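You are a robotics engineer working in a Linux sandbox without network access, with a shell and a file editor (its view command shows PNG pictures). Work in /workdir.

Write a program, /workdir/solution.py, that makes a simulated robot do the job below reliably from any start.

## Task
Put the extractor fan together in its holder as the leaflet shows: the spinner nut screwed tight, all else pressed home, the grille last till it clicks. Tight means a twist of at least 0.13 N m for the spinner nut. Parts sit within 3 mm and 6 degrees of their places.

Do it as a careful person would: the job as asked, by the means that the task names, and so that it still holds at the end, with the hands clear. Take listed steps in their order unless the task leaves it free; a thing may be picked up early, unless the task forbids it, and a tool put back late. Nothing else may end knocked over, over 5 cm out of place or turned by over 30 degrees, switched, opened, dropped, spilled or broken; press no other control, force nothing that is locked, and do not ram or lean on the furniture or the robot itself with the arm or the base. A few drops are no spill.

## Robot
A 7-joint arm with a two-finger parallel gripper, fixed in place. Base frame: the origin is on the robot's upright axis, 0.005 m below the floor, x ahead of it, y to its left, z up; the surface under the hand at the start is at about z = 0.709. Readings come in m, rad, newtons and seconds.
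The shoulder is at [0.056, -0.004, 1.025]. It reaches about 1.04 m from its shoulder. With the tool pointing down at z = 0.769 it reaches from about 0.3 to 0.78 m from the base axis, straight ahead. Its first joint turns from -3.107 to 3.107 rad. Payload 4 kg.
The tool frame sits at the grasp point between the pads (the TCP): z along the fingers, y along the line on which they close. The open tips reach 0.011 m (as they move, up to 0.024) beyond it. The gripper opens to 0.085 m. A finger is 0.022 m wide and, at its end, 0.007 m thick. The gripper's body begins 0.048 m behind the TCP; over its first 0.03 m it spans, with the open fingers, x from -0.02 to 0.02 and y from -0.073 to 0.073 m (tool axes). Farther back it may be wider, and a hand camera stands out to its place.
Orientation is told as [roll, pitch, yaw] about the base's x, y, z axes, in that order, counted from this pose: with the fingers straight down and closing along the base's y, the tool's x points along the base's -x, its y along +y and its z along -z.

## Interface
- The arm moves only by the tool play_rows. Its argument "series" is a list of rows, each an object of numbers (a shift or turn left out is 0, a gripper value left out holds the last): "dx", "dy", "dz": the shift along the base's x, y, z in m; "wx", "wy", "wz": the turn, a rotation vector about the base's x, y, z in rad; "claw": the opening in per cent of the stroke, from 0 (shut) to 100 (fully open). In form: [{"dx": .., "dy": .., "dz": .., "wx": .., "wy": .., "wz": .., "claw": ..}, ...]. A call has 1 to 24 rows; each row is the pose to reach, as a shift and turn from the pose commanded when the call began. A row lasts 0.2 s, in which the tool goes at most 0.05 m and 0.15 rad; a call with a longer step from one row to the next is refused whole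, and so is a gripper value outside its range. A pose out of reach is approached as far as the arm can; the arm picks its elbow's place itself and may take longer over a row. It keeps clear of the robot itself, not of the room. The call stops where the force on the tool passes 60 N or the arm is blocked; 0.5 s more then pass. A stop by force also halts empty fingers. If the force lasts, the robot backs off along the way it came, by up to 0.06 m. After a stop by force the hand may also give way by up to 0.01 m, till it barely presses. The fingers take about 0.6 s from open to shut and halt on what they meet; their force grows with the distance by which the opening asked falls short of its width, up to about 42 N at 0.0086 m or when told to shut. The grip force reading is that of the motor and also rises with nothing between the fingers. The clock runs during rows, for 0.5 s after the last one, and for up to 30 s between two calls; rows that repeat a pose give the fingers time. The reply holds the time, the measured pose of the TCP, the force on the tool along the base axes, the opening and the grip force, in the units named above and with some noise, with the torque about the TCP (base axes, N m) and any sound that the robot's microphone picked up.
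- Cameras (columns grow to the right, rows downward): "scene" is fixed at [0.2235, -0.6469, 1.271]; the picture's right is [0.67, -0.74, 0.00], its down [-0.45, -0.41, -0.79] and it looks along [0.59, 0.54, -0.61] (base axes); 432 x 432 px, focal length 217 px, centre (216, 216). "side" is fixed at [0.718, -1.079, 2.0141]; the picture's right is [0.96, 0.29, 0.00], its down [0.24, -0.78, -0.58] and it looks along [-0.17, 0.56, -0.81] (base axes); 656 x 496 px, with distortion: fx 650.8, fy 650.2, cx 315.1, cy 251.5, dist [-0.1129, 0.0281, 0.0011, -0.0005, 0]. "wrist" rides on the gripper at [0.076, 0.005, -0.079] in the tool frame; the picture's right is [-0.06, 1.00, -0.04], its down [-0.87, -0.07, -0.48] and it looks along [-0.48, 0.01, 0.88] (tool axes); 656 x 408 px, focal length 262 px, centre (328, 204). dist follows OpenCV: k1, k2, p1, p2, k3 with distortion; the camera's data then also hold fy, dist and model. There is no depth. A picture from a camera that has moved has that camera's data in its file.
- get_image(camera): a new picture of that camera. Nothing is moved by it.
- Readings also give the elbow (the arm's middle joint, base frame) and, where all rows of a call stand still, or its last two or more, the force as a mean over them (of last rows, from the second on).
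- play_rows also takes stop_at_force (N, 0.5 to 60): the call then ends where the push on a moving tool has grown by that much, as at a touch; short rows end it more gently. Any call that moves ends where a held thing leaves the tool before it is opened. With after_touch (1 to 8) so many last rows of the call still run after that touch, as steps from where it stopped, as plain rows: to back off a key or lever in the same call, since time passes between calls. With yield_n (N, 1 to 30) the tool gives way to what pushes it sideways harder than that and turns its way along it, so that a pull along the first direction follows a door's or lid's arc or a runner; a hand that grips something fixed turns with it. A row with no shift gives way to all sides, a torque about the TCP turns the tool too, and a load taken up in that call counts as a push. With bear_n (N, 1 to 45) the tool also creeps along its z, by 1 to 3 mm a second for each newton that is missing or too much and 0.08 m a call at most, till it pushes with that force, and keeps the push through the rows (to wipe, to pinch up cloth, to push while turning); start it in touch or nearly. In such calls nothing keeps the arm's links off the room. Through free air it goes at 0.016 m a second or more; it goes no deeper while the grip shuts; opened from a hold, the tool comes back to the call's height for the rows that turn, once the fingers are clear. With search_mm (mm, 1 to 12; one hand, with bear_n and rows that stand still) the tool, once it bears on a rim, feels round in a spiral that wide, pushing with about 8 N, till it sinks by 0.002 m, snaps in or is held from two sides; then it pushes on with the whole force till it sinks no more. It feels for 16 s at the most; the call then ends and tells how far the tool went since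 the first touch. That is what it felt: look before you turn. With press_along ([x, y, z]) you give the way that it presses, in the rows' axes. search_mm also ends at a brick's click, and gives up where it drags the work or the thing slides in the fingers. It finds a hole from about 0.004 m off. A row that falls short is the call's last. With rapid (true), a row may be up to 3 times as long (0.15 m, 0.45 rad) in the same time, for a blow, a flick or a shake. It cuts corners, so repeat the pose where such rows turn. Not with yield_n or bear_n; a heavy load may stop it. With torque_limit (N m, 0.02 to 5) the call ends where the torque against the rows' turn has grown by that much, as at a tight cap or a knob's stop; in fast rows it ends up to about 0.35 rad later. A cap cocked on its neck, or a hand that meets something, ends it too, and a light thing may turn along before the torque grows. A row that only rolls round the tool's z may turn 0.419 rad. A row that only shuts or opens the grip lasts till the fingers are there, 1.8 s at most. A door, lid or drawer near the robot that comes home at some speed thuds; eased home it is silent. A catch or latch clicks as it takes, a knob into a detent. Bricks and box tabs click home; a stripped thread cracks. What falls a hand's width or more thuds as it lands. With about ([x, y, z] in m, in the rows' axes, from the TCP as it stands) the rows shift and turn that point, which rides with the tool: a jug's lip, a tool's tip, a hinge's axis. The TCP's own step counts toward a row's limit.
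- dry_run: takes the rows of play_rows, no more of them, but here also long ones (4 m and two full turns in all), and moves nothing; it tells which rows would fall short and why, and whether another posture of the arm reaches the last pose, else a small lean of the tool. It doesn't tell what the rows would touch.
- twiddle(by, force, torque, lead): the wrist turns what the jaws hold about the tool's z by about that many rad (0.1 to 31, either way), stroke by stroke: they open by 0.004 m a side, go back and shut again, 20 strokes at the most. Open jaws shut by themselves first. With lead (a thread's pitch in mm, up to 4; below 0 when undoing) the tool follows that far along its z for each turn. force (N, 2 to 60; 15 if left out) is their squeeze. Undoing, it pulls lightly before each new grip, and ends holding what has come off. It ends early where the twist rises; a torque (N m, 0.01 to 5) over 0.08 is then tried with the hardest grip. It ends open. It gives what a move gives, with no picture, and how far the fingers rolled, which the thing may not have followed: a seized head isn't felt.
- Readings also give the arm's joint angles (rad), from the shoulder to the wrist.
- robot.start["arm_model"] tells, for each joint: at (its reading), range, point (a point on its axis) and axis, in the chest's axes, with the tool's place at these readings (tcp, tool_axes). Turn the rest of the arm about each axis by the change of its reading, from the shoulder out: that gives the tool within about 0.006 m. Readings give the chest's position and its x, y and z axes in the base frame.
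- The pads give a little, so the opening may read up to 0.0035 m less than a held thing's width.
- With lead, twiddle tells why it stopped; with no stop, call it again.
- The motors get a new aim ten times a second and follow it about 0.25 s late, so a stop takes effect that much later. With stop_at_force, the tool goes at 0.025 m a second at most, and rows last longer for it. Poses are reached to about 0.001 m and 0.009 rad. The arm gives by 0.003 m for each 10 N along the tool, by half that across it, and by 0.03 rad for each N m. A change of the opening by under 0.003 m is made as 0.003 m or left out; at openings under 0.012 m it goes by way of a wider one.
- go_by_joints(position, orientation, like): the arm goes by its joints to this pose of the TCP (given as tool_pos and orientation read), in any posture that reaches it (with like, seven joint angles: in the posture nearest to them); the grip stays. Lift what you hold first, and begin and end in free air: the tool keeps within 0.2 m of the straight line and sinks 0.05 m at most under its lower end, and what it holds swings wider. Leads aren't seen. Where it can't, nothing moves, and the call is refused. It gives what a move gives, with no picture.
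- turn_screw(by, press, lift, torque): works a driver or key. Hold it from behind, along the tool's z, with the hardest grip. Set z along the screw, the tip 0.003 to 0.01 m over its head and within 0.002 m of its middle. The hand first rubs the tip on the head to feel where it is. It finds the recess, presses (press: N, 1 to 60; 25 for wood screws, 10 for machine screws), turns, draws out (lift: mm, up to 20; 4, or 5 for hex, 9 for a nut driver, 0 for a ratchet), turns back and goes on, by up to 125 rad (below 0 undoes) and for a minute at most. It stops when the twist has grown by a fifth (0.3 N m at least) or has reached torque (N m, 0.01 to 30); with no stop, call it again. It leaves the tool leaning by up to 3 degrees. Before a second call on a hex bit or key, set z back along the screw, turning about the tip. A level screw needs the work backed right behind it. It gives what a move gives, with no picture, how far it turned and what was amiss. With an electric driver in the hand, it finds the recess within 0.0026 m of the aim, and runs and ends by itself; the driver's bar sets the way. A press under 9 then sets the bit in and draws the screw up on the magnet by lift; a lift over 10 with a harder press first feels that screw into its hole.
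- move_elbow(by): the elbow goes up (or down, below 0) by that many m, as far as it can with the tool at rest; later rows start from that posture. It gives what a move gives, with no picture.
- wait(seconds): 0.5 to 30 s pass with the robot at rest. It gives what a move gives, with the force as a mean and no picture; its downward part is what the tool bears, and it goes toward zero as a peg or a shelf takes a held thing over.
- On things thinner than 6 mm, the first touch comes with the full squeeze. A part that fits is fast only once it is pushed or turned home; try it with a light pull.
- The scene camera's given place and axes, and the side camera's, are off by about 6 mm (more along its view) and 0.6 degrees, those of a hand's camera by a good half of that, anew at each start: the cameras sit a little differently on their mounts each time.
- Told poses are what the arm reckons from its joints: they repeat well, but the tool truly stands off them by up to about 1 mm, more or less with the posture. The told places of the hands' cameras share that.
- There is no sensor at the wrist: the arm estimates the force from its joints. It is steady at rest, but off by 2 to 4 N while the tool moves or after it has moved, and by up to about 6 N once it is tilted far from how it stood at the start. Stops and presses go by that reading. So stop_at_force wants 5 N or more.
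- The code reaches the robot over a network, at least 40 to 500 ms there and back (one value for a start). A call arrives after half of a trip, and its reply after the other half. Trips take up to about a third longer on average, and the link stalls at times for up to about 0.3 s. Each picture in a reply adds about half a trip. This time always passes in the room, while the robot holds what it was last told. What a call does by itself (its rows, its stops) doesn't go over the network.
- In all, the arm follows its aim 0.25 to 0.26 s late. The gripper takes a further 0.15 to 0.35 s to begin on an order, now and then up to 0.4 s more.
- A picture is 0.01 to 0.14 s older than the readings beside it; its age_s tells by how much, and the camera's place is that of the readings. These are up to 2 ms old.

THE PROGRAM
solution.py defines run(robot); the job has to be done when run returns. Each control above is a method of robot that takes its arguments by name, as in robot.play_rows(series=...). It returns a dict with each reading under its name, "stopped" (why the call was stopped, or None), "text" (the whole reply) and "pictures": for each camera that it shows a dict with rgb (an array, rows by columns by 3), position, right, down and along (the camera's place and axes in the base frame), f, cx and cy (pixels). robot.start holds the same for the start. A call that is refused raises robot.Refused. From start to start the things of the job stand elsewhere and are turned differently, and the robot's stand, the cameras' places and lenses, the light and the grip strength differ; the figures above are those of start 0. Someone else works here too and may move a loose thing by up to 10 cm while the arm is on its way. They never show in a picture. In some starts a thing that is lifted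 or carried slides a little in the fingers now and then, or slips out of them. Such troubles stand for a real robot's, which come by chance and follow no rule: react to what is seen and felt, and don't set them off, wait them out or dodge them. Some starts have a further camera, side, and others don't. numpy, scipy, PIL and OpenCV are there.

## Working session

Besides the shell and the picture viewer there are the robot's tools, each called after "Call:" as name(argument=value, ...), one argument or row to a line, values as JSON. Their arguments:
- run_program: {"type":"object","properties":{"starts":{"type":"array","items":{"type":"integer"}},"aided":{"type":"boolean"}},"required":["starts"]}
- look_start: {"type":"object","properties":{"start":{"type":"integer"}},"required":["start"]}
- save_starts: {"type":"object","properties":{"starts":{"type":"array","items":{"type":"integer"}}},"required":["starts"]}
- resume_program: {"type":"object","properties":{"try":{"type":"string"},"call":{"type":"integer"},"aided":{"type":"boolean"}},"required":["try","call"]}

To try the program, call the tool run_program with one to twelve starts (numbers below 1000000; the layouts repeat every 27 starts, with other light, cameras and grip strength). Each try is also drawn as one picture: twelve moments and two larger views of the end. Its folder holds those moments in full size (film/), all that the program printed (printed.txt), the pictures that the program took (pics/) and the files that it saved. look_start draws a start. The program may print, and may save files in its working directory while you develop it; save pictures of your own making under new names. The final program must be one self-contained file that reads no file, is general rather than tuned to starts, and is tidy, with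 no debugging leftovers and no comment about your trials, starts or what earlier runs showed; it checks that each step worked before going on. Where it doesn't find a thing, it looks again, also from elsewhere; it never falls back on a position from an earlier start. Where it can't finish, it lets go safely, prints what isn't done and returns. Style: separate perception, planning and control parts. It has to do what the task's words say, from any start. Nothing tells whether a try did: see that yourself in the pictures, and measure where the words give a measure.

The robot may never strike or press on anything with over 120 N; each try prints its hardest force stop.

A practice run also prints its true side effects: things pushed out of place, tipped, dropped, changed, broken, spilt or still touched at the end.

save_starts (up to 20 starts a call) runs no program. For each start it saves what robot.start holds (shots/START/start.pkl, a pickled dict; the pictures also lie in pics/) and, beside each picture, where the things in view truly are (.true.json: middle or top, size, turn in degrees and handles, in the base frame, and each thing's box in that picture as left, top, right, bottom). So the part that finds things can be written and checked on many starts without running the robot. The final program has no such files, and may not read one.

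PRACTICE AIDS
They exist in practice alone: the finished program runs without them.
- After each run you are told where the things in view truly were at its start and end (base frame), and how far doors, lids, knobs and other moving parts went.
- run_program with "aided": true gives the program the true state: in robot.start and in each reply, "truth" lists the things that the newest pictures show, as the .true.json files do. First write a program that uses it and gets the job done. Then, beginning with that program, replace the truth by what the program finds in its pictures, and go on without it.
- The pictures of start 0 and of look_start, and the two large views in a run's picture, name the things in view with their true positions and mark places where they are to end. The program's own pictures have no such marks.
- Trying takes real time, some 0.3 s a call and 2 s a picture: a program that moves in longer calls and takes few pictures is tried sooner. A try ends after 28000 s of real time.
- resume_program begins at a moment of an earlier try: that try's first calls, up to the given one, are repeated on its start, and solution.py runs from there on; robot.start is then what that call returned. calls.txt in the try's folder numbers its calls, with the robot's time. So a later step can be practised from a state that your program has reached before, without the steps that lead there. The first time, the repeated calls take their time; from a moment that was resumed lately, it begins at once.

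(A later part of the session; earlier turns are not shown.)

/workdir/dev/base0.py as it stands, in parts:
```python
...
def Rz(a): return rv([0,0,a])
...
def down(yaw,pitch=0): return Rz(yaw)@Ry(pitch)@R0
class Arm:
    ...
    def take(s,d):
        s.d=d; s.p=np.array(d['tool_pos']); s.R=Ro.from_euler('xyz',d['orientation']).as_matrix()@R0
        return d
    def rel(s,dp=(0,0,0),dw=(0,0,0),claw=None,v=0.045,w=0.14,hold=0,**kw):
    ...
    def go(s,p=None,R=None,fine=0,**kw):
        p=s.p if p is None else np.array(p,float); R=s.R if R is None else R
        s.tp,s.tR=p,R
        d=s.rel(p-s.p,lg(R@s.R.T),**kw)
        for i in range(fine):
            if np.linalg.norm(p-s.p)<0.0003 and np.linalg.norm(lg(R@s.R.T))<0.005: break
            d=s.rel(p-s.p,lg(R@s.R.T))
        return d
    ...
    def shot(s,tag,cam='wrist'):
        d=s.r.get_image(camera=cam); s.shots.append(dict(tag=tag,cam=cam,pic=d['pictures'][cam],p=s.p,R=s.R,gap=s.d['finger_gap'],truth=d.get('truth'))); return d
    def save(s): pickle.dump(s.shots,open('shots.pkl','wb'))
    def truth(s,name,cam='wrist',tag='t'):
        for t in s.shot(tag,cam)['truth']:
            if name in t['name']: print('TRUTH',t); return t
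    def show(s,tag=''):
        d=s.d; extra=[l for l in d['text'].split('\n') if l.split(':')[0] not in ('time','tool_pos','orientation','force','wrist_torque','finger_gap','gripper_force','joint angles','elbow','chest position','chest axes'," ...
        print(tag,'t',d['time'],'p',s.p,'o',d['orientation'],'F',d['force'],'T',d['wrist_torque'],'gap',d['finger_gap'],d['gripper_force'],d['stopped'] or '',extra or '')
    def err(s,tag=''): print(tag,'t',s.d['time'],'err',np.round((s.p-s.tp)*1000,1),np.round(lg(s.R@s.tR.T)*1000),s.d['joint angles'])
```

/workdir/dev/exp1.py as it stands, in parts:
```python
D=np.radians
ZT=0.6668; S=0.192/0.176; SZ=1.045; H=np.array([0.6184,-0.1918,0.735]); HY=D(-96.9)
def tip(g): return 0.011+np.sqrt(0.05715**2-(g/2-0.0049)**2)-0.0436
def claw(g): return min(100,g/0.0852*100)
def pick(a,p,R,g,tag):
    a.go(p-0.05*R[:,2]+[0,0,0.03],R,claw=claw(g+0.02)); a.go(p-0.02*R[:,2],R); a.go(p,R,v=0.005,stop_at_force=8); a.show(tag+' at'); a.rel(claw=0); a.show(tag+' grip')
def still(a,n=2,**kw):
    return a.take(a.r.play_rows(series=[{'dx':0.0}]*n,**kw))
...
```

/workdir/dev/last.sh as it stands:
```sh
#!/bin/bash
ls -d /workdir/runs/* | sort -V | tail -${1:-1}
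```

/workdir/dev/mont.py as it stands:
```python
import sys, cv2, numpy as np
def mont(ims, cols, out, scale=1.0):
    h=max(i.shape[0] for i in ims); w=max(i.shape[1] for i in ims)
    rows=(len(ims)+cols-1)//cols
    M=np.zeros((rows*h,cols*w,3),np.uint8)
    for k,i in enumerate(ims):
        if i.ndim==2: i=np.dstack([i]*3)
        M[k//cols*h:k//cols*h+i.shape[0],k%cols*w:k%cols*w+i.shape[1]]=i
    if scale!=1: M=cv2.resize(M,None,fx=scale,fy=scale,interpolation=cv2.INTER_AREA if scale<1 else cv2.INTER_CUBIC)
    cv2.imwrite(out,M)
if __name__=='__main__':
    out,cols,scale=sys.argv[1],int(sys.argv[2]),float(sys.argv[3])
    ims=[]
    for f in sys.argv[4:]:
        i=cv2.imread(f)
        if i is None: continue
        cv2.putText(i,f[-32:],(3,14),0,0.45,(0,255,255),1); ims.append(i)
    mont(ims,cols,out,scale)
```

View /workdir/tmp/a.png

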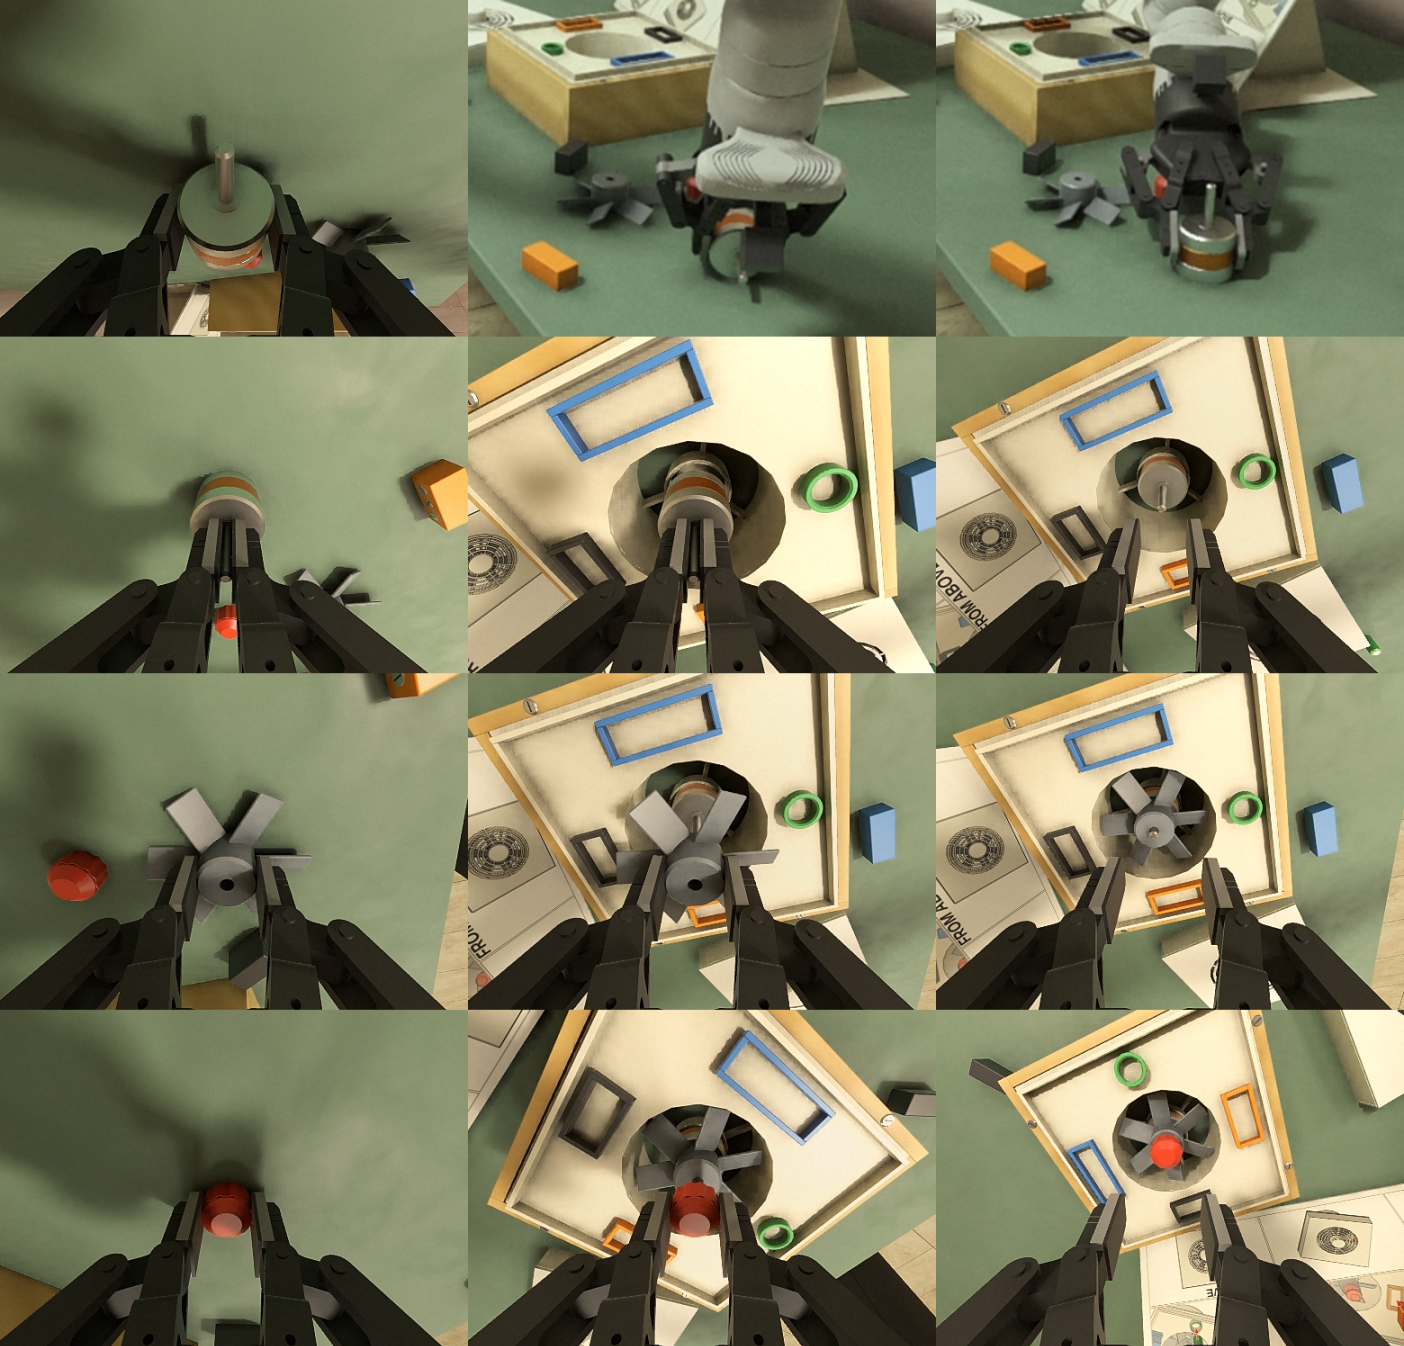

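```bash
cd /workdir
python3 - <<'E'
s=open('dev/base0.py').read()
s=s.replace("""d['stopped'] or '',extra or '')""","""(d['stopped'] or '')[:70],[e for e in extra if e!=d['stopped'] and not e.startswith('mean f')] or '')""").replace("print('TRUTH',t)","print('   TRUTH',t['name'],t['centre'],t['yaw'],t['tilt'],t['foot_top_z'])")
open('dev/base0.py','w').write(s)
E
cat > dev/exp2.py <<'E'
def nut2(a):
    a.go([0.6183,-0.1912,0.7675],down(-0.525),fine=1)
    for i in range(3):
        d=a.take(a.r.twiddle(by=25,force=20,torque=0.2,lead=1.25)); a.show('twiddle'); a.truth('nut'); print({k:v for k,v in d.items() if k not in('text','truth')} if d['stopped'] else '')
        if d['stopped']: break
    a.go(a.p,down(2.0)); a.rel(claw=0); a.show('grip')
    for i in range(5): a.rel(dw=[0,0,-0.02]); a.show('turn')
    a.rel(dw=[0,0,-0.3],w=0.03,torque_limit=0.25); a.show('turn'); a.truth('nut')
    a.rel(claw=50); a.rel([0,0,0.08])
def seat(a,name,p,R,xy,g,offs,rim=0.0073):
    c=H+Rz(HY)@np.r_[xy,0]*S*1e-3
    a.rel([0,0,0.14]); a.go([c[0],c[1],a.p[2]],R); z=p[2]-ZT+H[2]
    for o in offs:
        q=np.array([c[0]+o[0]*1e-3,c[1]+o[1]*1e-3,z+rim+0.004]); a.go(q,R); a.rel((q-a.p)*0.5); print('off',(a.p-c)[:2]*1000,'home z',z); a.truth(name,tag='over')
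        a.rel([0,0,-0.014],v=0.002,stop_at_force=6); a.show('touch')
        if a.p[2]<z+rim-0.003: break
        still(a,4,bear_n=12); a.show('bear')
        if a.p[2]<z+rim-0.003: break
        if o is offs[-1]: still(a,bear_n=15,search_mm=4); a.show('search')
        else: a.rel([0,0,0.012])
    still(a,10,bear_n=40); a.show('press'); a.truth(name)
    a.rel([0,0,0.016],v=0.004); a.show('ease')
    a.rel(claw=claw(g+0.01)); a.rel([0,0,0.09]); a.truth(name,tag='seated')
def small(a):
    R=down(D(28)); a.go([0.481,-0.319,0.85],R); p=np.array([0.481,-0.319,ZT+0.009+tip(0.017)]); pick(a,p,R,0.017,'cap'); a.truth('cap',tag='held')
    seat(a,'cap',p,down(HY+np.pi),[0,66.3],0.017,[(2.5,0),(1.5,0),(0,1.5),(1.5,1.5)])
    R=down(D(110)); a.go([0.477,0.217,0.85],R); p=np.array([0.477,0.217,ZT+0.009+tip(0.017)]); pick(a,p,R,0.017,'sens'); a.truth('sens',tag='held')
    seat(a,'sens',p,down(HY+np.pi*1.5),[0,-66.3],0.017,[(2.5,0),(1.7,0),(1,0),(0,0)])
def flip(a,name,c,yaw,L,Hh,to,yaw2):
    R=down(yaw,D(-25)); a.go([c[0],c[1],0.85],R); cz=ZT+0.008*S; back=tip(L)-0.001
    p=np.array([c[0],c[1],cz])-back*R[:,2]; pick(a,p,R,L,name); a.truth(name,tag='held')
    a.rel([0,0,0.15]); R=down(yaw2,D(65)); p=np.array([to[0],to[1],ZT+Hh/2])-back*R[:,2]
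    a.go([p[0],p[1],a.p[2]],down(yaw2)); a.go(p+[0,0,0.08],R); a.go(p+[0,0,0.008],R); a.err(); a.rel([0,0,-0.015],v=0.002,stop_at_force=6); a.show('down'); a.truth(name)
    a.rel(claw=95); a.rel(-0.03*R[:,2]+[0,0,0.05]); a.rel([0,0,0.08]); R=down(yaw2+np.pi/2); a.go([to[0],to[1],ZT+0.12],R); t=a.truth(name)
    p=np.array([t['centre'][0],t['centre'][1],ZT+0.009+tip(0.017)]); pick(a,p,R,0.017,name); a.truth(name,tag='held'); return p
def grille(a):
    R=down(D(98.1)); a.go([0.594,0.094,0.85],R); p=np.array([0.5941,0.0941,ZT+0.030*SZ+tip(0.044)]); pick(a,p,R,0.044,'grille'); a.truth('grille',tag='held')
    seat(a,'grille',p,down(HY+np.pi),[0,0],0.044,[(2,0),(0,0)],0.0084)
def run(robot):
    a=Arm(robot)
    try:
        nut2(a)
        p=flip(a,'timer',[0.461,-0.091],D(-1),0.059,0.023,[0.42,0.0],D(80)); seat(a,'timer',p,down(HY+np.pi*1.5),[66.3,0],0.017,[(0,0)])
        p=flip(a,'term',[0.358,-0.472],D(-177),0.044,0.021,[0.42,0.0],D(80)); seat(a,'term',p,down(HY+np.pi*1.5),[-66.3,0],0.017,[(0,0)])
        small(a); grille(a)
    finally: a.save()
E
cat dev/base0.py dev/exp1.py dev/exp2.py > solution.py
```

```text
(no output)
```

Call:
resume_program(
  try="006_start4",
  call=80,
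  aided=true,
)

```text
start 4: the program ran to its end; ended at 667 s after 190 calls; force stops 0; side effects: none; picture: runs/007_start4/film.png
truly, at the start (base frame, m): capacitor middle [0.481, -0.319, 0.678], turned -152.0 degrees; humidity sensor middle [0.477, 0.217, 0.678], turned -18.0 degrees; fan motor middle [0.479, -0.55, 0.689], turned -129.0 degrees; impeller middle [0.467, -0.4, 0.68], turned 157.0 degrees; spinner nut middle [0.553, -0.426, 0.676], turned -119.0 degrees; timer module middle [0.461, -0.091, 0.675], turned -1.0 degrees; terminal block middle [0.358, -0.472, 0.675], turned -177.0 degrees; front grille middle [0.594, 0.094, 0.69], turned -172.0 degrees; fan housing middle [0.618, -0.192, 0.705], turned -97.0 degrees; leaflet middle [0.902, -0.119, 0.799], turned -106.0 degrees
truly, at the end (base frame, m): capacitor middle [0.686, -0.206, 0.749], turned -97.0 degrees; humidity sensor middle [0.546, -0.188, 0.748], turned 45.0 degrees; fan motor middle [0.617, -0.197, 0.71], turned 48.0 degrees; impeller middle [0.617, -0.197, 0.726], turned 157.0 degrees; spinner nut middle [0.617, -0.197, 0.748], turned 131.0 degrees; timer module middle [0.409, -0.062, 0.678], turned 167.0 degrees; terminal block middle [0.626, -0.126, 0.746], turned 83.0 degrees; front grille middle [0.617, -0.197, 0.76], turned 173.0 degrees; fan housing middle [0.617, -0.197, 0.707], turned -97.0 degrees; leaflet middle [0.902, -0.119, 0.799], turned -106.0 degrees
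73 63.7  
search t 617.0 p [ 0.5449 -0.1871  0.7706] o [0.011, 0.026, 3.019] F [-0.6, 0.4, -0.4] T [-0.16, -0.02, 0.14] gap 0.0173 63.4 stopped in row 2: it sank and bears again, or is held from two sides;  ['the tool went since the first touch: [-0.0024, -0.0035, -0.0077]']
press t 619.8 p [ 0.5467 -0.1874  0.7703] o [0.014, 0.033, 3.019] F [-12.2, 4.7, 40.5] T [-0.1, 0.31, 0.13] gap 0.0173 63.5  
   TRUTH humidity sensor [0.547, -0.188, 0.748] 45.0 1 [0.736, 0.76]
ease t 621.5 p [ 0.5467 -0.1874  0.7704] o [0.014, 0.033, 3.019] F [-3.0, 1.8, 11.1] T [-0.24, 0.0, 0.13] gap 0.0173 64.2  
   TRUTH humidity sensor [0.547, -0.188, 0.748] 45.0 1 [0.736, 0.76]
grille at t 631.3 p [0.5938 0.0945 0.7192] o [0.0, 0.0, 1.71] F [-2.0, 1.7, -0.7] T [-0.16, -0.38, 0.22] gap 0.0636 0.0  
grille grip t 633.5 p [0.5936 0.0944 0.7199] o [-0.002, 0.0, 1.71] F [-2.6, 1.4, -0.5] T [-0.14, -0.68, 0.19] gap 0.0437 63.2  
   TRUTH front grille [0.594, 0.094, 0.69] -172.0 0 [0.667, 0.713]
off [2.  0.5] home z 0.7882817568028025
   TRUTH front grille [0.62, -0.191, 0.771] 174.0 0 [0.748, 0.794]
touch t 641.7 p [ 0.6209 -0.1921  0.7972] o [0.003, 0.002, 1.455] F [0.2, 2.1, 0.4] T [-0.27, 0.3, 0.12] gap 0.0437 63.0 stopped in row 5: the force on the tool changed by as much as was aske 
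bear t 643.2 p [ 0.6208 -0.192   0.7972] o [0.001, 0.0, 1.455] F [-1.3, 1.3, 10.7] T [0.16, 0.4, 0.15] gap 0.0437 63.2  
off [-0.3  0.7] home z 0.7882817568028025
   TRUTH front grille [0.618, -0.191, 0.771] 173.0 1 [0.745, 0.796]
touch t 648.0 p [ 0.6183 -0.1915  0.7971] o [0.003, 0.002, 1.447] F [-2.9, 1.6, -0.6] T [-0.31, -0.32, 0.09] gap 0.0437 62.8 stopped in row 5: the force on the tool changed by as much as was aske 
bear t 649.6 p [ 0.6189 -0.1915  0.7973] o [0.002, -0.001, 1.447] F [-5.8, 2.5, 11.8] T [-0.2, 0.01, 0.06] gap 0.0437 63.4  
search t 658.5 p [ 0.6168 -0.1949  0.7906] o [-0.012, 0.054, 1.433] F [-0.2, 0.7, 2.0] T [0.28, 0.07, 0.16] gap 0.0437 63.2 stopped in row 2: it sank and bears again, or is held from two sides;  ['the tool went since the first touch: [-0.0021, -0.0033, -0.0065]']
press t 661.3 p [ 0.6178 -0.1958  0.7887] o [-0.007, 0.047, 1.437] F [-13.4, 5.1, 34.2] T [0.43, -0.44, 0.51] gap 0.0437 63.5  ['heard: snap']
   TRUTH front grille [0.618, -0.197, 0.76] 173.0 1 [0.735, 0.784]
ease t 663.1 p [ 0.6177 -0.1959  0.7887] o [-0.009, 0.047, 1.435] F [-1.3, 1.5, 16.7] T [0.85, 1.44, 0.22] gap 0.0437 63.9  
   TRUTH front grille [0.617, -0.197, 0.76] 173.0 1 [0.735, 0.784]
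```

```bash
cd /workdir; head -n -14 $(dev/last.sh)/printed.txt | grep -v " at t \|^ease" | sed 's/ o \[[^]]*\]//'
```

```text
twiddle t 348.3 p [ 0.6172 -0.191   0.7653] F [-1.0, 1.8, 0.8] T [-0.3, 0.03, 0.16] gap 0.0391 0.0  ['fingers rolled: 12.566', 'strokes: 5']
   TRUTH spinner nut [0.618, -0.191, 0.748] 82.0 0 [0.738, 0.758]

twiddle t 387.9 p [ 0.618  -0.1922  0.7644] F [0.0, 2.3, -0.3] T [-0.26, -0.1, 0.22] gap 0.0391 0.0 the twist at the wrist rose to the torque asked for ['fingers rolled: 5.288', 'strokes: 4', 'stopped: the twist at the wrist rose to the torque asked for']
   TRUTH spinner nut [0.618, -0.192, 0.747] 137.0 0 [0.737, 0.756]
{'stopped': 'the twist at the wrist rose to the torque asked for', 'time': 387.9, 'tool_pos': [0.618, -0.1922, 0.7644], 'orientation': [-0.009, -0.023, 1.267], 'force': [0.0, 2.3, -0.3], 'mean force': [0.0, 2.03, -0.28], 'wrist_torque': [-0.26, -0.1, 0.22], 'finger_gap': 0.0391, 'gripper_force': 0.0, 'joint angles': [-0.148, 0.969, 0.386, 1.307, -0.424, 0.939, -1.243], 'elbow': [0.4031, -0.0571, 1.2611], 'chest position': [-0.0001, 0.0, 1.0247], 'chest axes': [[1.0, 0.0, 0.0], [0.0, 1.0, 0.0], [0.0, 0.0, 1.0]], 'fingers rolled': 5.288, 'strokes': 4, 'pictures': {}}
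grip t 391.6 p [ 0.6182 -0.1921  0.7649] F [0.0, 2.8, 0.5] T [-0.27, -0.11, 0.27] gap 0.0259 63.8  
turn t 392.6 p [ 0.6182 -0.1921  0.7649] F [-1.1, 2.4, 3.0] T [-0.26, 0.01, 0.34] gap 0.0259 63.7  
turn t 393.5 p [ 0.6182 -0.1921  0.7649] F [-1.8, 2.2, 3.2] T [-0.27, -0.04, 0.3] gap 0.0259 63.7  
turn t 394.4 p [ 0.6182 -0.1921  0.7649] F [-1.6, 2.1, 3.3] T [-0.27, -0.02, 0.35] gap 0.0259 63.6  
turn t 395.3 p [ 0.6182 -0.1921  0.7649] F [-1.7, 2.6, 3.2] T [-0.28, -0.02, 0.31] gap 0.0259 63.6  
turn t 396.2 p [ 0.6183 -0.192   0.7649] F [-1.7, 2.1, 2.8] T [-0.2, -0.04, 0.45] gap 0.0259 63.9  
turn t 397.3 p [ 0.6184 -0.192   0.7649] F [-1.2, 2.0, 0.5] T [-0.24, -0.13, 0.28] gap 0.0259 63.8 stopped in row 3: the torque grew by the amount asked; the commanded p 
   TRUTH spinner nut [0.618, -0.192, 0.747] 131.0 0 [0.737, 0.756]
timer grip t 410.5 p [ 0.453  -0.091   0.6922] F [-1.3, 0.4, 1.1] T [-0.09, -0.06, 0.0] gap 0.0588 63.8  
   TRUTH timer module [0.461, -0.091, 0.676] -101.0 90 [0.667, 0.684]
 t 419.1 err [-0.1  0.1 -0.3] [-2. -4. -1.] [1.061, 1.487, 0.75, 1.517, -0.021, 1.15, -2.304]
down t 421.2 p [0.4225 0.0163 0.6869] F [-1.4, 0.2, -0.1] T [0.0, 0.02, 0.35] gap 0.0 48.4 stopped in row 7: the force on the tool changed by as much as was aske 
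   TRUTH timer module [0.407, -0.077, 0.678] 167.0 180 [0.667, 0.69]
   TRUTH timer module [0.407, -0.077, 0.678] 167.0 180 [0.667, 0.69]
timer grip t 435.2 p [ 0.4074 -0.0766  0.7138] F [-0.5, 0.0, 3.2] T [-0.16, 0.1, 0.41] gap 0.0 54.2  
   TRUTH timer module [0.409, -0.062, 0.678] 167.0 180 [0.667, 0.69]
off [0.3892 0.2034] home z 0.7684365014705495
   TRUTH timer module [0.409, -0.062, 0.678] 167.0 180 [0.667, 0.69]
touch t 443.1 p [ 0.6096 -0.2632  0.7655] F [-0.9, 1.7, 1.3] T [-0.25, -0.04, 0.25] gap 0.0 51.4  
press t 445.9 p [ 0.612  -0.2641  0.7604] F [-11.8, 7.9, 38.9] T [-0.37, 0.41, 0.32] gap 0.0 52.1  
   TRUTH timer module [0.409, -0.062, 0.678] 167.0 180 [0.667, 0.69]
   TRUTH timer module [0.409, -0.062, 0.678] 167.0 180 [0.667, 0.69]
term grip t 459.0 p [ 0.3675 -0.4713  0.6945] F [-1.2, -0.6, 2.8] T [0.28, -0.02, 0.27] gap 0.0439 63.6  
   TRUTH terminal block [0.358, -0.471, 0.676] 76.0 90 [0.667, 0.684]
 t 468.1 err [ 0.   0.3 -0.1] [-1. -3.  4.] [1.019, 1.449, 0.663, 1.513, 0.079, 1.152, -2.388]
down t 470.0 p [0.4233 0.0189 0.6871] F [-0.5, 0.9, 0.0] T [0.15, 0.11, 0.22] gap 0.0439 63.2 stopped in row 6: the force on the tool changed by as much as was aske 
   TRUTH terminal block [0.42, 0.0, 0.678] 79.0 2 [0.667, 0.689]
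   TRUTH terminal block [0.42, 0.001, 0.677] 79.0 0 [0.667, 0.688]
term grip t 484.2 p [0.4203 0.0011 0.6996] F [-1.5, 2.0, 0.5] T [-0.32, -0.13, 0.34] gap 0.0175 63.2  
   TRUTH terminal block [0.42, 0.001, 0.677] 80.0 0 [0.667, 0.688]
off [-0.2892  0.0966] home z 0.7684365014705495
   TRUTH terminal block [0.627, -0.12, 0.757] 84.0 0 [0.747, 0.768]
touch t 492.4 p [ 0.6275 -0.1198  0.7753] F [-0.4, 1.8, 0.4] T [-0.15, -0.02, 0.26] gap 0.0175 63.2 stopped in row 5: the force on the tool changed by as much as was aske 
bear t 494.0 p [ 0.6276 -0.1199  0.7752] F [-3.5, 2.1, 10.8] T [-0.09, 0.18, 0.26] gap 0.0175 63.6  
search t 503.5 p [ 0.6253 -0.126   0.7686] F [-0.4, 2.6, 0.7] T [-0.3, -0.11, 0.39] gap 0.0173 64.2 stopped in row 2: it sank and bears again, or is held from two sides;  ['the tool went since the first touch: [-0.0023, -0.0059, -0.0069]', 'heard: snap']
press t 506.2 p [ 0.6266 -0.1261  0.7683] F [-15.5, 4.6, 40.1] T [-0.12, 0.4, 0.23] gap 0.0173 63.4  
   TRUTH terminal block [0.627, -0.126, 0.746] 83.0 1 [0.735, 0.757]
   TRUTH terminal block [0.626, -0.126, 0.746] 83.0 1 [0.735, 0.757]
cap grip t 522.1 p [ 0.4815 -0.3192  0.7003] F [-1.1, 1.1, 1.4] T [-0.22, -0.17, 0.19] gap 0.0173 64.0  
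   TRUTH capacitor [0.481, -0.319, 0.678] -152.0 0 [0.667, 0.69]
off [2.1966 0.3892] home z 0.7684365014705495
   TRUTH capacitor [0.692, -0.2, 0.758] -97.0 1 [0.746, 0.769]
touch t 530.1 p [ 0.6937 -0.2003  0.7772] F [0.5, 0.5, 1.3] T [-0.03, 0.0, 0.14] gap 0.0173 63.7 stopped in row 5: the force on the tool changed by as much as was aske 
bear t 531.6 p [ 0.6941 -0.2004  0.7769] F [-1.4, 1.0, 10.5] T [-0.13, -0.06, 0.12] gap 0.0173 63.8  
off [1.3966 0.0892] home z 0.7684365014705495
   TRUTH capacitor [0.692, -0.2, 0.758] -97.0 1 [0.746, 0.77]
touch t 536.4 p [ 0.6918 -0.2005  0.7769] F [-0.1, 0.9, 0.9] T [-0.18, -0.07, 0.15] gap 0.0173 63.4 stopped in row 5: the force on the tool changed by as much as was aske 
bear t 538.1 p [ 0.6918 -0.2003  0.7767] F [-5.5, 2.9, 11.9] T [-0.3, 0.05, 0.05] gap 0.0173 64.2  
off [0.4966 1.7892] home z 0.7684365014705495
   TRUTH capacitor [0.691, -0.199, 0.757] -97.0 1 [0.746, 0.769]
touch t 542.9 p [ 0.6908 -0.1987  0.7765] F [-0.3, 1.3, 1.7] T [-0.12, -0.05, 0.04] gap 0.0173 63.3 stopped in row 6: the force on the tool changed by as much as was aske 
bear t 544.3 p [ 0.6912 -0.1989  0.7764] F [-1.8, 1.6, 11.4] T [0.03, 0.11, 0.08] gap 0.0173 63.8  
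off [1.6966 2.0892] home z 0.7684365014705495
   TRUTH capacitor [0.692, -0.198, 0.758] -97.0 1 [0.746, 0.77]
touch t 549.1 p [ 0.6913 -0.1985  0.7766] F [-0.6, 1.5, 1.8] T [-0.31, -0.11, 0.15] gap 0.0173 63.8 stopped in row 5: the force on the tool changed by as much as was aske 
bear t 550.6 p [ 0.6915 -0.1986  0.7766] F [-5.7, 2.9, 13.0] T [-0.26, 0.0, 0.13] gap 0.0173 64.1  
search t 566.7 p [ 0.6821 -0.2019  0.777 ] F [1.9, 0.3, 6.9] T [-0.32, 0.2, 0.24] gap 0.0173 63.7  ['the tool went since the first touch: [-0.0092, -0.0034, 0.0005]']
press t 569.4 p [ 0.6866 -0.2019  0.7768] F [-6.6, 0.7, 39.1] T [0.11, 0.62, 0.11] gap 0.0173 64.0  
   TRUTH capacitor [0.687, -0.202, 0.755] -93.0 1 [0.743, 0.767]
   TRUTH capacitor [0.687, -0.202, 0.755] -93.0 1 [0.743, 0.767]
sens grip t 582.6 p [0.4776 0.2169 0.7009] F [0.0, 1.6, 0.5] T [-0.01, 0.06, 0.18] gap 0.0173 63.9  
   TRUTH humidity sensor [0.477, 0.217, 0.678] -18.0 0 [0.667, 0.69]
off [2.5034 0.5108] home z 0.7684365014705495
   TRUTH humidity sensor [0.549, -0.183, 0.757] 45.0 0 [0.746, 0.769]
touch t 591.7 p [ 0.5494 -0.1829  0.7783] F [-3.0, 0.0, -0.1] T [0.0, -0.26, 0.29] gap 0.0173 64.0 stopped in row 4: the force on the tool changed by as much as was aske 
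bear t 593.2 p [ 0.5498 -0.1831  0.7783] F [-4.9, 1.5, 12.0] T [0.03, -0.23, 0.27] gap 0.0173 63.7  
off [1.5034 0.6108] home z 0.7684365014705495
   TRUTH humidity sensor [0.548, -0.183, 0.757] 45.0 0 [0.746, 0.769]
touch t 597.9 p [ 0.5484 -0.1828  0.7783] F [-2.0, 0.0, -1.5] T [0.12, -0.28, 0.22] gap 0.0173 64.0 stopped in row 4: the force on the tool changed by as much as was aske 
bear t 599.4 p [ 0.5494 -0.1831  0.7783] F [-4.0, 0.8, 12.0] T [0.13, -0.18, 0.21] gap 0.0173 64.2  
off [ 1.3034 -0.0892] home z 0.7684365014705495
   TRUTH humidity sensor [0.548, -0.183, 0.757] 45.0 0 [0.745, 0.768]
touch t 604.0 p [ 0.5478 -0.183   0.7782] F [-1.9, 0.5, -0.8] T [0.0, -0.2, 0.23] gap 0.0173 63.6 stopped in row 4: the force on the tool changed by as much as was aske 
bear t 605.5 p [ 0.5483 -0.1831  0.7782] F [-5.5, 0.7, 13.0] T [0.05, -0.09, 0.24] gap 0.0173 63.5  
off [-0.3966  0.0108] home z 0.7684365014705495
   TRUTH humidity sensor [0.546, -0.183, 0.757] 45.0 0 [0.745, 0.769]
touch t 610.1 p [ 0.5467 -0.1834  0.7785] F [-2.7, 0.1, -0.5] T [0.0, -0.28, 0.18] gap 0.0173 63.6 stopped in row 4: the force on the tool changed by as much as was aske 
bear t 611.6 p [ 0.5473 -0.1835  0.7783] F [-6.0, 1.1, 12.3] T [0.07, -0.09, 0.18] gap 0.0173 63.7  
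search t 617.0 p [ 0.5449 -0.1871  0.7706] F [-0.6, 0.4, -0.4] T [-0.16, -0.02, 0.14] gap 0.0173 63.4 stopped in row 2: it sank and bears again, or is held from two sides;  ['the tool went since the first touch: [-0.0024, -0.0035, -0.0077]']
press t 619.8 p [ 0.5467 -0.1874  0.7703] F [-12.2, 4.7, 40.5] T [-0.1, 0.31, 0.13] gap 0.0173 63.5  
   TRUTH humidity sensor [0.547, -0.188, 0.748] 45.0 1 [0.736, 0.76]
   TRUTH humidity sensor [0.547, -0.188, 0.748] 45.0 1 [0.736, 0.76]
grille grip t 633.5 p [0.5936 0.0944 0.7199] F [-2.6, 1.4, -0.5] T [-0.14, -0.68, 0.19] gap 0.0437 63.2  
```

```bash
cd /workdir && python3 - <<'E'
import sys,pickle,cv2,numpy as np; sys.path.insert(0,'dev')
from mont import mont
S=pickle.load(open('runs/007_start4/shots.pkl','rb'))
last=None
for i,s in enumerate(S):
    h=[(t['centre'],t['yaw'],t['tilt'],t['foot_top_z']) for t in s['truth'] if 'hous' in t['name']]
    if h and h!=last: print(i,s['tag'],h); last=h
print([(i,s['tag']) for i,s in enumerate(S) if s['tag']!='t'])
ims=[S[i]['pic']['rgb'][...,::-1] for i in (3,7,9,14,16,len(S)-1)]
mont(ims,3,'tmp/a.png',0.9)
E
```

```text
0 t [([0.618, -0.191, 0.705], -97.0, 0, [0.668, 0.743])]
1 t [([0.618, -0.192, 0.705], -97.0, 0, [0.668, 0.743])]
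8 t [([0.619, -0.192, 0.705], -97.0, 0, [0.668, 0.743])]
9 seated [([0.617, -0.198, 0.707], -97.0, 1, [0.668, 0.746])]
15 t [([0.618, -0.198, 0.707], -97.0, 1, [0.668, 0.746])]
29 t [([0.618, -0.197, 0.707], -97.0, 1, [0.668, 0.746])]
32 over [([0.617, -0.197, 0.707], -97.0, 1, [0.668, 0.746])]
34 t [([0.618, -0.198, 0.707], -97.0, 1, [0.668, 0.746])]
35 seated [([0.617, -0.197, 0.707], -97.0, 1, [0.668, 0.746])]
[(3, 'held'), (6, 'held'), (7, 'over'), (9, 'seated'), (10, 'held'), (13, 'held'), (14, 'over'), (16, 'seated'), (17, 'held'), (18, 'over'), (19, 'over'), (20, 'over'), (21, 'over'), (23, 'seated'), (24, 'held'), (25, 'over'), (26, 'over'), (27, 'over'), (28, 'over'), (30, 'seated'), (31, 'held'), (32, 'over'), (33, 'over'), (35, 'seated')]
```

View /workdir/tmp/a.png

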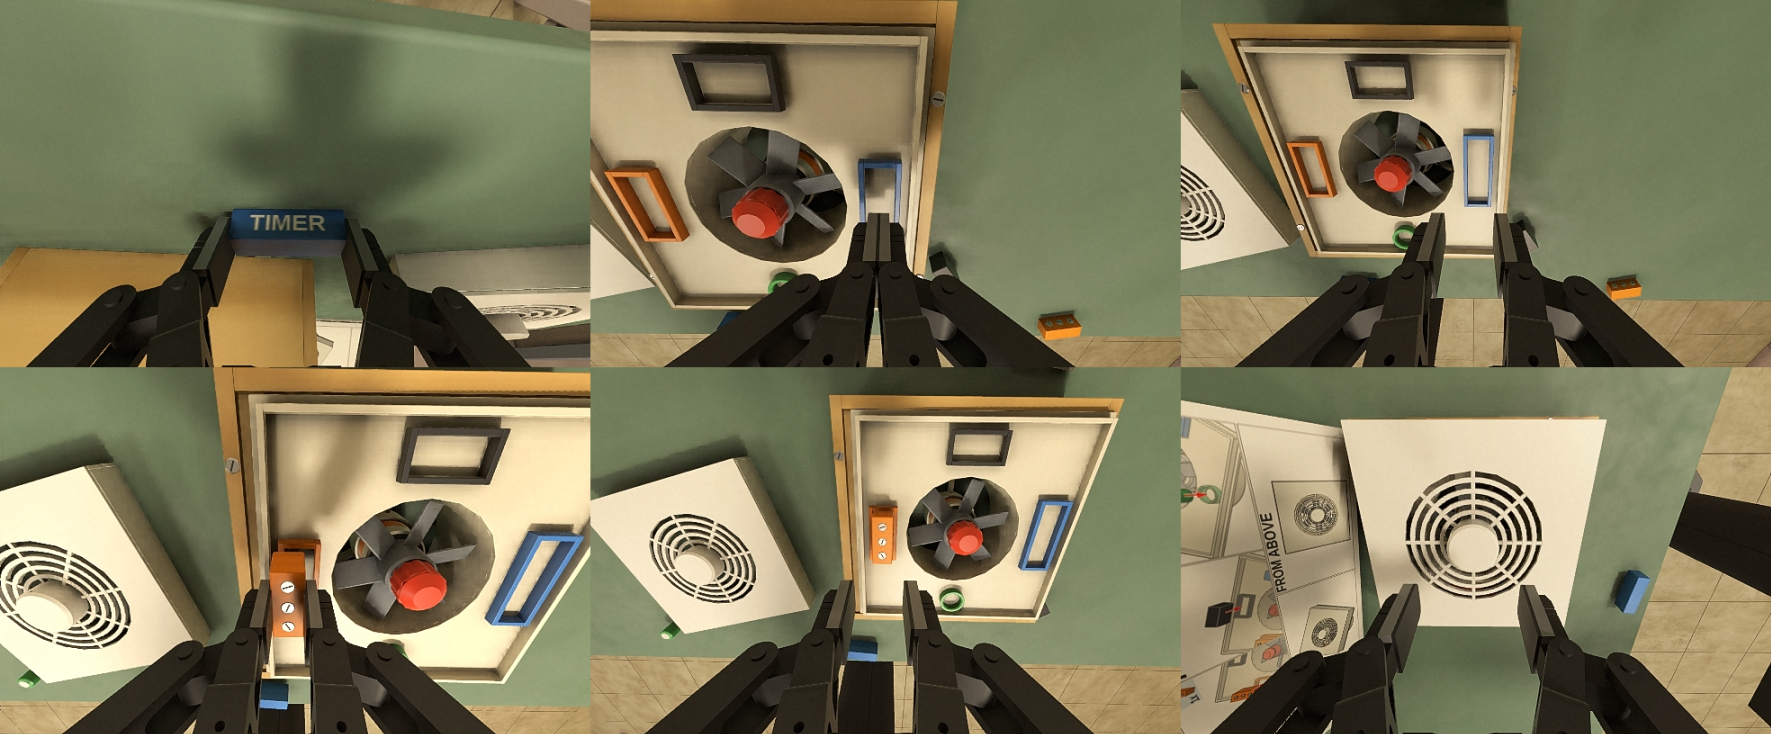

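```bash
cd /workdir
python3 - <<'E'
import sys,pickle
S=pickle.load(open('runs/007_start4/shots.pkl','rb'))
for i in (0,1,2,3,7,9,16,30):
    print(i,[(t['name'],t['yaw'],t['foot_top_z']) for t in S[i]['truth'] if t['name'] in('fan motor','impeller','spinner nut','fan housing')])
E
grep "^turn\|^grip" runs/007_start4/printed.txt | cut -c1-120; sed -n 1,30p runs/007_start4/calls.txt | tr '\n' ';'
```

```text
0 [('fan motor', 53.0, [0.672, 0.745]), ('impeller', 162.0, [0.711, 0.737]), ('spinner nut', 82.0, [0.738, 0.758]), ('fan housing', -97.0, [0.668, 0.743])]
1 [('fan motor', 50.0, [0.672, 0.745]), ('impeller', 160.0, [0.711, 0.737]), ('spinner nut', 137.0, [0.737, 0.756]), ('fan housing', -97.0, [0.668, 0.743])]
2 [('fan motor', 48.0, [0.672, 0.745]), ('impeller', 157.0, [0.711, 0.737]), ('spinner nut', 131.0, [0.737, 0.756]), ('fan housing', -97.0, [0.668, 0.743])]
3 [('fan motor', 48.0, [0.672, 0.745]), ('impeller', 157.0, [0.711, 0.737]), ('spinner nut', 131.0, [0.737, 0.756]), ('fan housing', -97.0, [0.668, 0.743])]
7 [('fan motor', 48.0, [0.672, 0.745]), ('impeller', 157.0, [0.711, 0.737]), ('spinner nut', 131.0, [0.737, 0.756]), ('fan housing', -97.0, [0.668, 0.743])]
9 [('fan motor', 48.0, [0.673, 0.747]), ('impeller', 157.0, [0.712, 0.739]), ('spinner nut', 131.0, [0.738, 0.758]), ('fan housing', -97.0, [0.668, 0.746])]
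16 [('fan motor', 48.0, [0.673, 0.747]), ('impeller', 157.0, [0.712, 0.739]), ('spinner nut', 132.0, [0.738, 0.758]), ('fan housing', -97.0, [0.668, 0.746])]
30 [('fan motor', 48.0, [0.673, 0.747]), ('impeller', 157.0, [0.712, 0.739]), ('spinner nut', 132.0, [0.738, 0.758]), ('fan housing', -97.0, [0.668, 0.746])]
grip t 391.6 p [ 0.6182 -0.1921  0.7649] o [-0.002, -0.002, 2.002] F [0.0, 2.8, 0.5] T [-0.27, -0.11, 0.27] gap 0.0259 6
turn t 392.6 p [ 0.6182 -0.1921  0.7649] o [0.0, -0.002, 1.986] F [-1.1, 2.4, 3.0] T [-0.26, 0.01, 0.34] gap 0.0259 63.7
turn t 393.5 p [ 0.6182 -0.1921  0.7649] o [0.0, -0.002, 1.965] F [-1.8, 2.2, 3.2] T [-0.27, -0.04, 0.3] gap 0.0259 63.7
turn t 394.4 p [ 0.6182 -0.1921  0.7649] o [0.0, -0.002, 1.944] F [-1.6, 2.1, 3.3] T [-0.27, -0.02, 0.35] gap 0.0259 63.
turn t 395.3 p [ 0.6182 -0.1921  0.7649] o [0.0, -0.002, 1.923] F [-1.7, 2.6, 3.2] T [-0.28, -0.02, 0.31] gap 0.0259 63.
turn t 396.2 p [ 0.6183 -0.192   0.7649] o [0.0, -0.002, 1.906] F [-1.7, 2.1, 2.8] T [-0.2, -0.04, 0.45] gap 0.0259 63.9
turn t 397.3 p [ 0.6184 -0.192   0.7649] o [0.0, -0.002, 1.888] F [-1.2, 2.0, 0.5] T [-0.24, -0.13, 0.28] gap 0.0259 63.
1 4.7 s go_by_joints;2 6.8 s play_rows;3 8.3 s play_rows;4 9.9 s play_rows;5 11.9 s play_rows;6 12.1 s get_image;7 12.3 s get_image;8 14.3 s play_rows;9 17.5 s play_rows;10 19.3 s play_rows;11 21.9 s play_rows;12 22.1 s get_image;13 23.5 s play_rows;14 24.7 s play_rows;15 26.0 s play_rows;16 28.7 s play_rows;17 28.9 s get_image;18 30.4 s play_rows;19 31.5 s play_rows;20 33.0 s play_rows;21 34.6 s play_rows;22 34.8 s get_image;23 36.2 s play_rows;24 38.7 s play_rows;25 39.9 s play_rows;26 40.9 s play_rows;27 41.0 s get_image;28 45.0 s play_rows;29 62.4 s play_rows;30 62.5 s get_image;
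```

```bash
cd /workdir && cat > dev/exp3.py <<'E'
def tz(a,n=4):
    v=[a.take(a.r.wait(seconds=0.5))['wrist_torque'][2] for i in range(n)]; return np.round(np.mean(v),3),np.round(np.std(v),3)
def yaws(a): return [(t['name'][-5:],t['yaw'],t['foot_top_z'][0]) for t in a.shot('t')['truth'] if t['name'] in('fan motor','impeller','spinner nut','fan housing')]
def run(robot):
    a=Arm(robot)
    a.go([0.6183,-0.1912,0.7675],down(-0.525),fine=1)
    for i in range(3):
        d=a.take(a.r.twiddle(by=25,force=20,lead=1.25)); a.show('twiddle'); print(yaws(a))
        if d['stopped']: break
    a.go(a.p,down(3.0)); print('free',tz(a)); a.rel(dw=[0,0,-0.1]); print('free',tz(a)); a.rel(claw=0); print('grip',tz(a))
    for i in range(26):
        d=a.rel(dw=[0,0,-0.06 if i<14 else -0.14]); h=[l for l in d['text'].split('\n') if 'heard' in l]
        print(i,d['orientation'][2],d['finger_gap'],d['wrist_torque'][2],tz(a),h,yaws(a) if i%3==2 else '')
    a.rel(claw=50); print('free',tz(a),yaws(a)); a.rel([0,0,0.08])
E
cat dev/base0.py dev/exp3.py > solution.py
```

```text
(no output)
```

Call:
resume_program(
  try="006_start4",
  call=80,
  aided=true,
)

```text
start 4: the program ran to its end; ended at 587 s after 167 calls; force stops 0; side effects: none; picture: runs/008_start4/film.png
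truly, at the start (base frame, m): capacitor middle [0.481, -0.319, 0.678], turned -152.0 degrees; humidity sensor middle [0.477, 0.217, 0.678], turned -18.0 degrees; fan motor middle [0.479, -0.55, 0.689], turned -129.0 degrees; impeller middle [0.467, -0.4, 0.68], turned 157.0 degrees; spinner nut middle [0.553, -0.426, 0.676], turned -119.0 degrees; timer module middle [0.461, -0.091, 0.675], turned -1.0 degrees; terminal block middle [0.358, -0.472, 0.675], turned -177.0 degrees; front grille middle [0.594, 0.094, 0.69], turned -172.0 degrees; fan housing middle [0.618, -0.192, 0.705], turned -97.0 degrees; leaflet middle [0.902, -0.119, 0.799], turned -106.0 degrees
truly, at the end (base frame, m): capacitor middle [0.481, -0.319, 0.678], turned -152.0 degrees; humidity sensor middle [0.477, 0.217, 0.678], turned -18.0 degrees; fan motor middle [0.618, -0.192, 0.709], turned -34.0 degrees; impeller middle [0.618, -0.192, 0.724], turned 75.0 degrees; spinner nut middle [0.618, -0.192, 0.747], turned 49.0 degrees; timer module middle [0.461, -0.091, 0.675], turned -1.0 degrees; terminal block middle [0.358, -0.472, 0.675], turned -177.0 degrees; front grille middle [0.594, 0.094, 0.69], turned -172.0 degrees; fan housing middle [0.618, -0.192, 0.705], turned -97.0 degrees; leaflet middle [0.902, -0.119, 0.799], turned -106.0 degrees
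4 0.0271 0.48 (np.float64(0.258), np.float64(0.015)) [] 
2 2.721 0.0269 0.18 (np.float64(0.13), np.float64(0.019)) [] [('motor', 45.0, 0.672), ('eller', 155.0, 0.711), ('r nut', 129.0, 0.737), ('using', -97.0, 0.668)]
3 2.662 0.0264 0.4 (np.float64(0.188), np.float64(0.013)) [] 
4 2.611 0.0264 0.47 (np.float64(0.202), np.float64(0.008)) [] 
5 2.554 0.0259 0.61 (np.float64(0.272), np.float64(0.008)) [] [('motor', 39.0, 0.672), ('eller', 149.0, 0.711), ('r nut', 123.0, 0.737), ('using', -97.0, 0.668)]
6 2.494 0.0259 0.65 (np.float64(0.228), np.float64(0.004)) [] 
7 2.435 0.0259 0.71 (np.float64(0.265), np.float64(0.005)) [] 
8 2.375 0.0259 0.67 (np.float64(0.173), np.float64(0.004)) [] [('motor', 30.0, 0.672), ('eller', 139.0, 0.711), ('r nut', 113.0, 0.737), ('using', -97.0, 0.668)]
9 2.316 0.0264 0.72 (np.float64(0.2), np.float64(0.012)) [] 
10 2.257 0.0264 0.78 (np.float64(0.308), np.float64(0.008)) [] 
11 2.197 0.0264 0.78 (np.float64(0.25), np.float64(0.007)) [] [('motor', 20.0, 0.672), ('eller', 129.0, 0.711), ('r nut', 103.0, 0.737), ('using', -97.0, 0.668)]
12 2.134 0.0264 0.86 (np.float64(0.335), np.float64(0.005)) [] 
13 2.076 0.0264 0.78 (np.float64(0.332), np.float64(0.011)) [] 
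14 1.952 0.0269 1.19 (np.float64(0.345), np.float64(0.005)) [] [('motor', 7.0, 0.672), ('eller', 117.0, 0.711), ('r nut', 91.0, 0.737), ('using', -97.0, 0.668)]
15 1.805 0.0271 1.15 (np.float64(0.372), np.float64(0.008)) [] 
16 1.663 0.0276 1.13 (np.float64(0.378), np.float64(0.008)) [] 
17 1.522 0.0281 0.91 (np.float64(0.3), np.float64(0.01)) [] [('motor', -7.0, 0.672), ('eller', 103.0, 0.711), ('r nut', 77.0, 0.737), ('using', -97.0, 0.668)]
18 1.381 0.0281 0.84 (np.float64(0.29), np.float64(0.012)) [] 
19 1.218 0.0283 0.29 (np.float64(0.265), np.float64(0.011)) [] 
20 1.089 0.0281 0.62 (np.float64(0.195), np.float64(0.011)) [] [('motor', -18.0, 0.672), ('eller', 92.0, 0.711), ('r nut', 66.0, 0.737), ('using', -97.0, 0.668)]
21 0.944 0.0281 0.38 (np.float64(0.12), np.float64(0.007)) [] 
22 0.799 0.0271 0.23 (np.float64(0.232), np.float64(0.004)) [] 
23 0.67 0.0264 0.58 (np.float64(0.162), np.float64(0.011)) [] [('motor', -24.0, 0.672), ('eller', 86.0, 0.711), ('r nut', 60.0, 0.737), ('using', -97.0, 0.668)]
24 0.55 0.0264 0.96 (np.float64(0.14), np.float64(0.012)) [] 
25 0.384 0.0269 0.25 (np.float64(0.15), np.float64(0.012)) [] 
free (np.float64(0.11), np.float64(0.007)) [('motor', -34.0, 0.672), ('eller', 75.0, 0.711), ('r nut', 49.0, 0.737), ('using', -97.0, 0.668)]
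```

```bash
cd /workdir; head -n 12 $(dev/last.sh)/printed.txt
```

```text
twiddle t 348.7 p [ 0.6174 -0.1909  0.7639] o [0.011, 0.005, -0.525] F [-1.1, 0.7, 0.0] T [-0.17, -0.29, 0.13] gap 0.0391 0.0  ['fingers rolled: 12.566', 'strokes: 5']
[('motor', 53.0, 0.672), ('eller', 162.0, 0.711), ('r nut', 82.0, 0.738), ('using', -97.0, 0.668)]
twiddle t 407.1 p [ 0.6182 -0.1919  0.7616] o [-0.009, 0.005, -3.124] F [0.7, 0.3, 0.3] T [-0.15, 0.18, 0.24] gap 0.0401 0.0 it turns too hard, or the strokes slip, at about 1.37 N m ['fingers rolled: 5.498', 'strokes: 6', 'stopped: it turns too hard, or the strokes slip, at about 1.37 N m']
[('motor', 48.0, 0.672), ('eller', 157.0, 0.711), ('r nut', 135.0, 0.737), ('using', -97.0, 0.668)]
free (np.float64(0.045), np.float64(0.009))
free (np.float64(0.24), np.float64(0.007))
grip (np.float64(0.238), np.float64(0.008))
0 2.843 0.0271 0.24 (np.float64(0.222), np.float64(0.008)) [] 
1 2.784 0.0271 0.48 (np.float64(0.258), np.float64(0.015)) [] 
2 2.721 0.0269 0.18 (np.float64(0.13), np.float64(0.019)) [] [('motor', 45.0, 0.672), ('eller', 155.0, 0.711), ('r nut', 129.0, 0.737), ('using', -97.0, 0.668)]
3 2.662 0.0264 0.4 (np.float64(0.188), np.float64(0.013)) [] 
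4 2.611 0.0264 0.47 (np.float64(0.202), np.float64(0.008)) [] 
```

```bash
cd /workdir
cat > dev/truth.py <<'E'
import json,glob,pickle,numpy as np,os
def truth(s):
    T={}
    for k in [j for j in (s%27,s%27+27,s%27+54) if j!=s]+[s]:
        for f in glob.glob(f'/workdir/shots/{k}/pics/*.true.json'):
            for t in json.load(open(f))['things']: T[t['name']]=t
    return T
STARTS=sorted(int(d) for d in os.listdir('/workdir/shots'))
E
python3 - <<'E'
import sys; sys.path.insert(0,'dev')
from truth import *
import cv2
N=['front grille','capacitor','humidity sensor','fan motor','impeller','spinner nut','timer module','terminal block']
rows=[]
for s in STARTS:
    d=pickle.load(open(f'shots/{s}/start.pkl','rb')); w=d['pictures']['wrist']; T=truth(s); row=[]
    for n in N[1:]:
        I=np.zeros((56,56,3),'u1')
        if n in T:
            q=np.array(T[n]['centre'])-w['position']; z=q@w['along']; u=w['cx']+w['f']*(q@w['right'])/z; v=w['cy']+w['f']*(q@w['down'])/z
            k=1.0 if n=='impeller' else 1.4
            I=cv2.warpAffine(w['rgb'][...,::-1],np.array([[k,0,28-k*u],[0,k,28-k*v]]),(56,56))
        row.append(I)
    rows.append(np.vstack(row))
cv2.imwrite('tmp/a.png',np.hstack(rows))
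E
```

```text
(no output)
```

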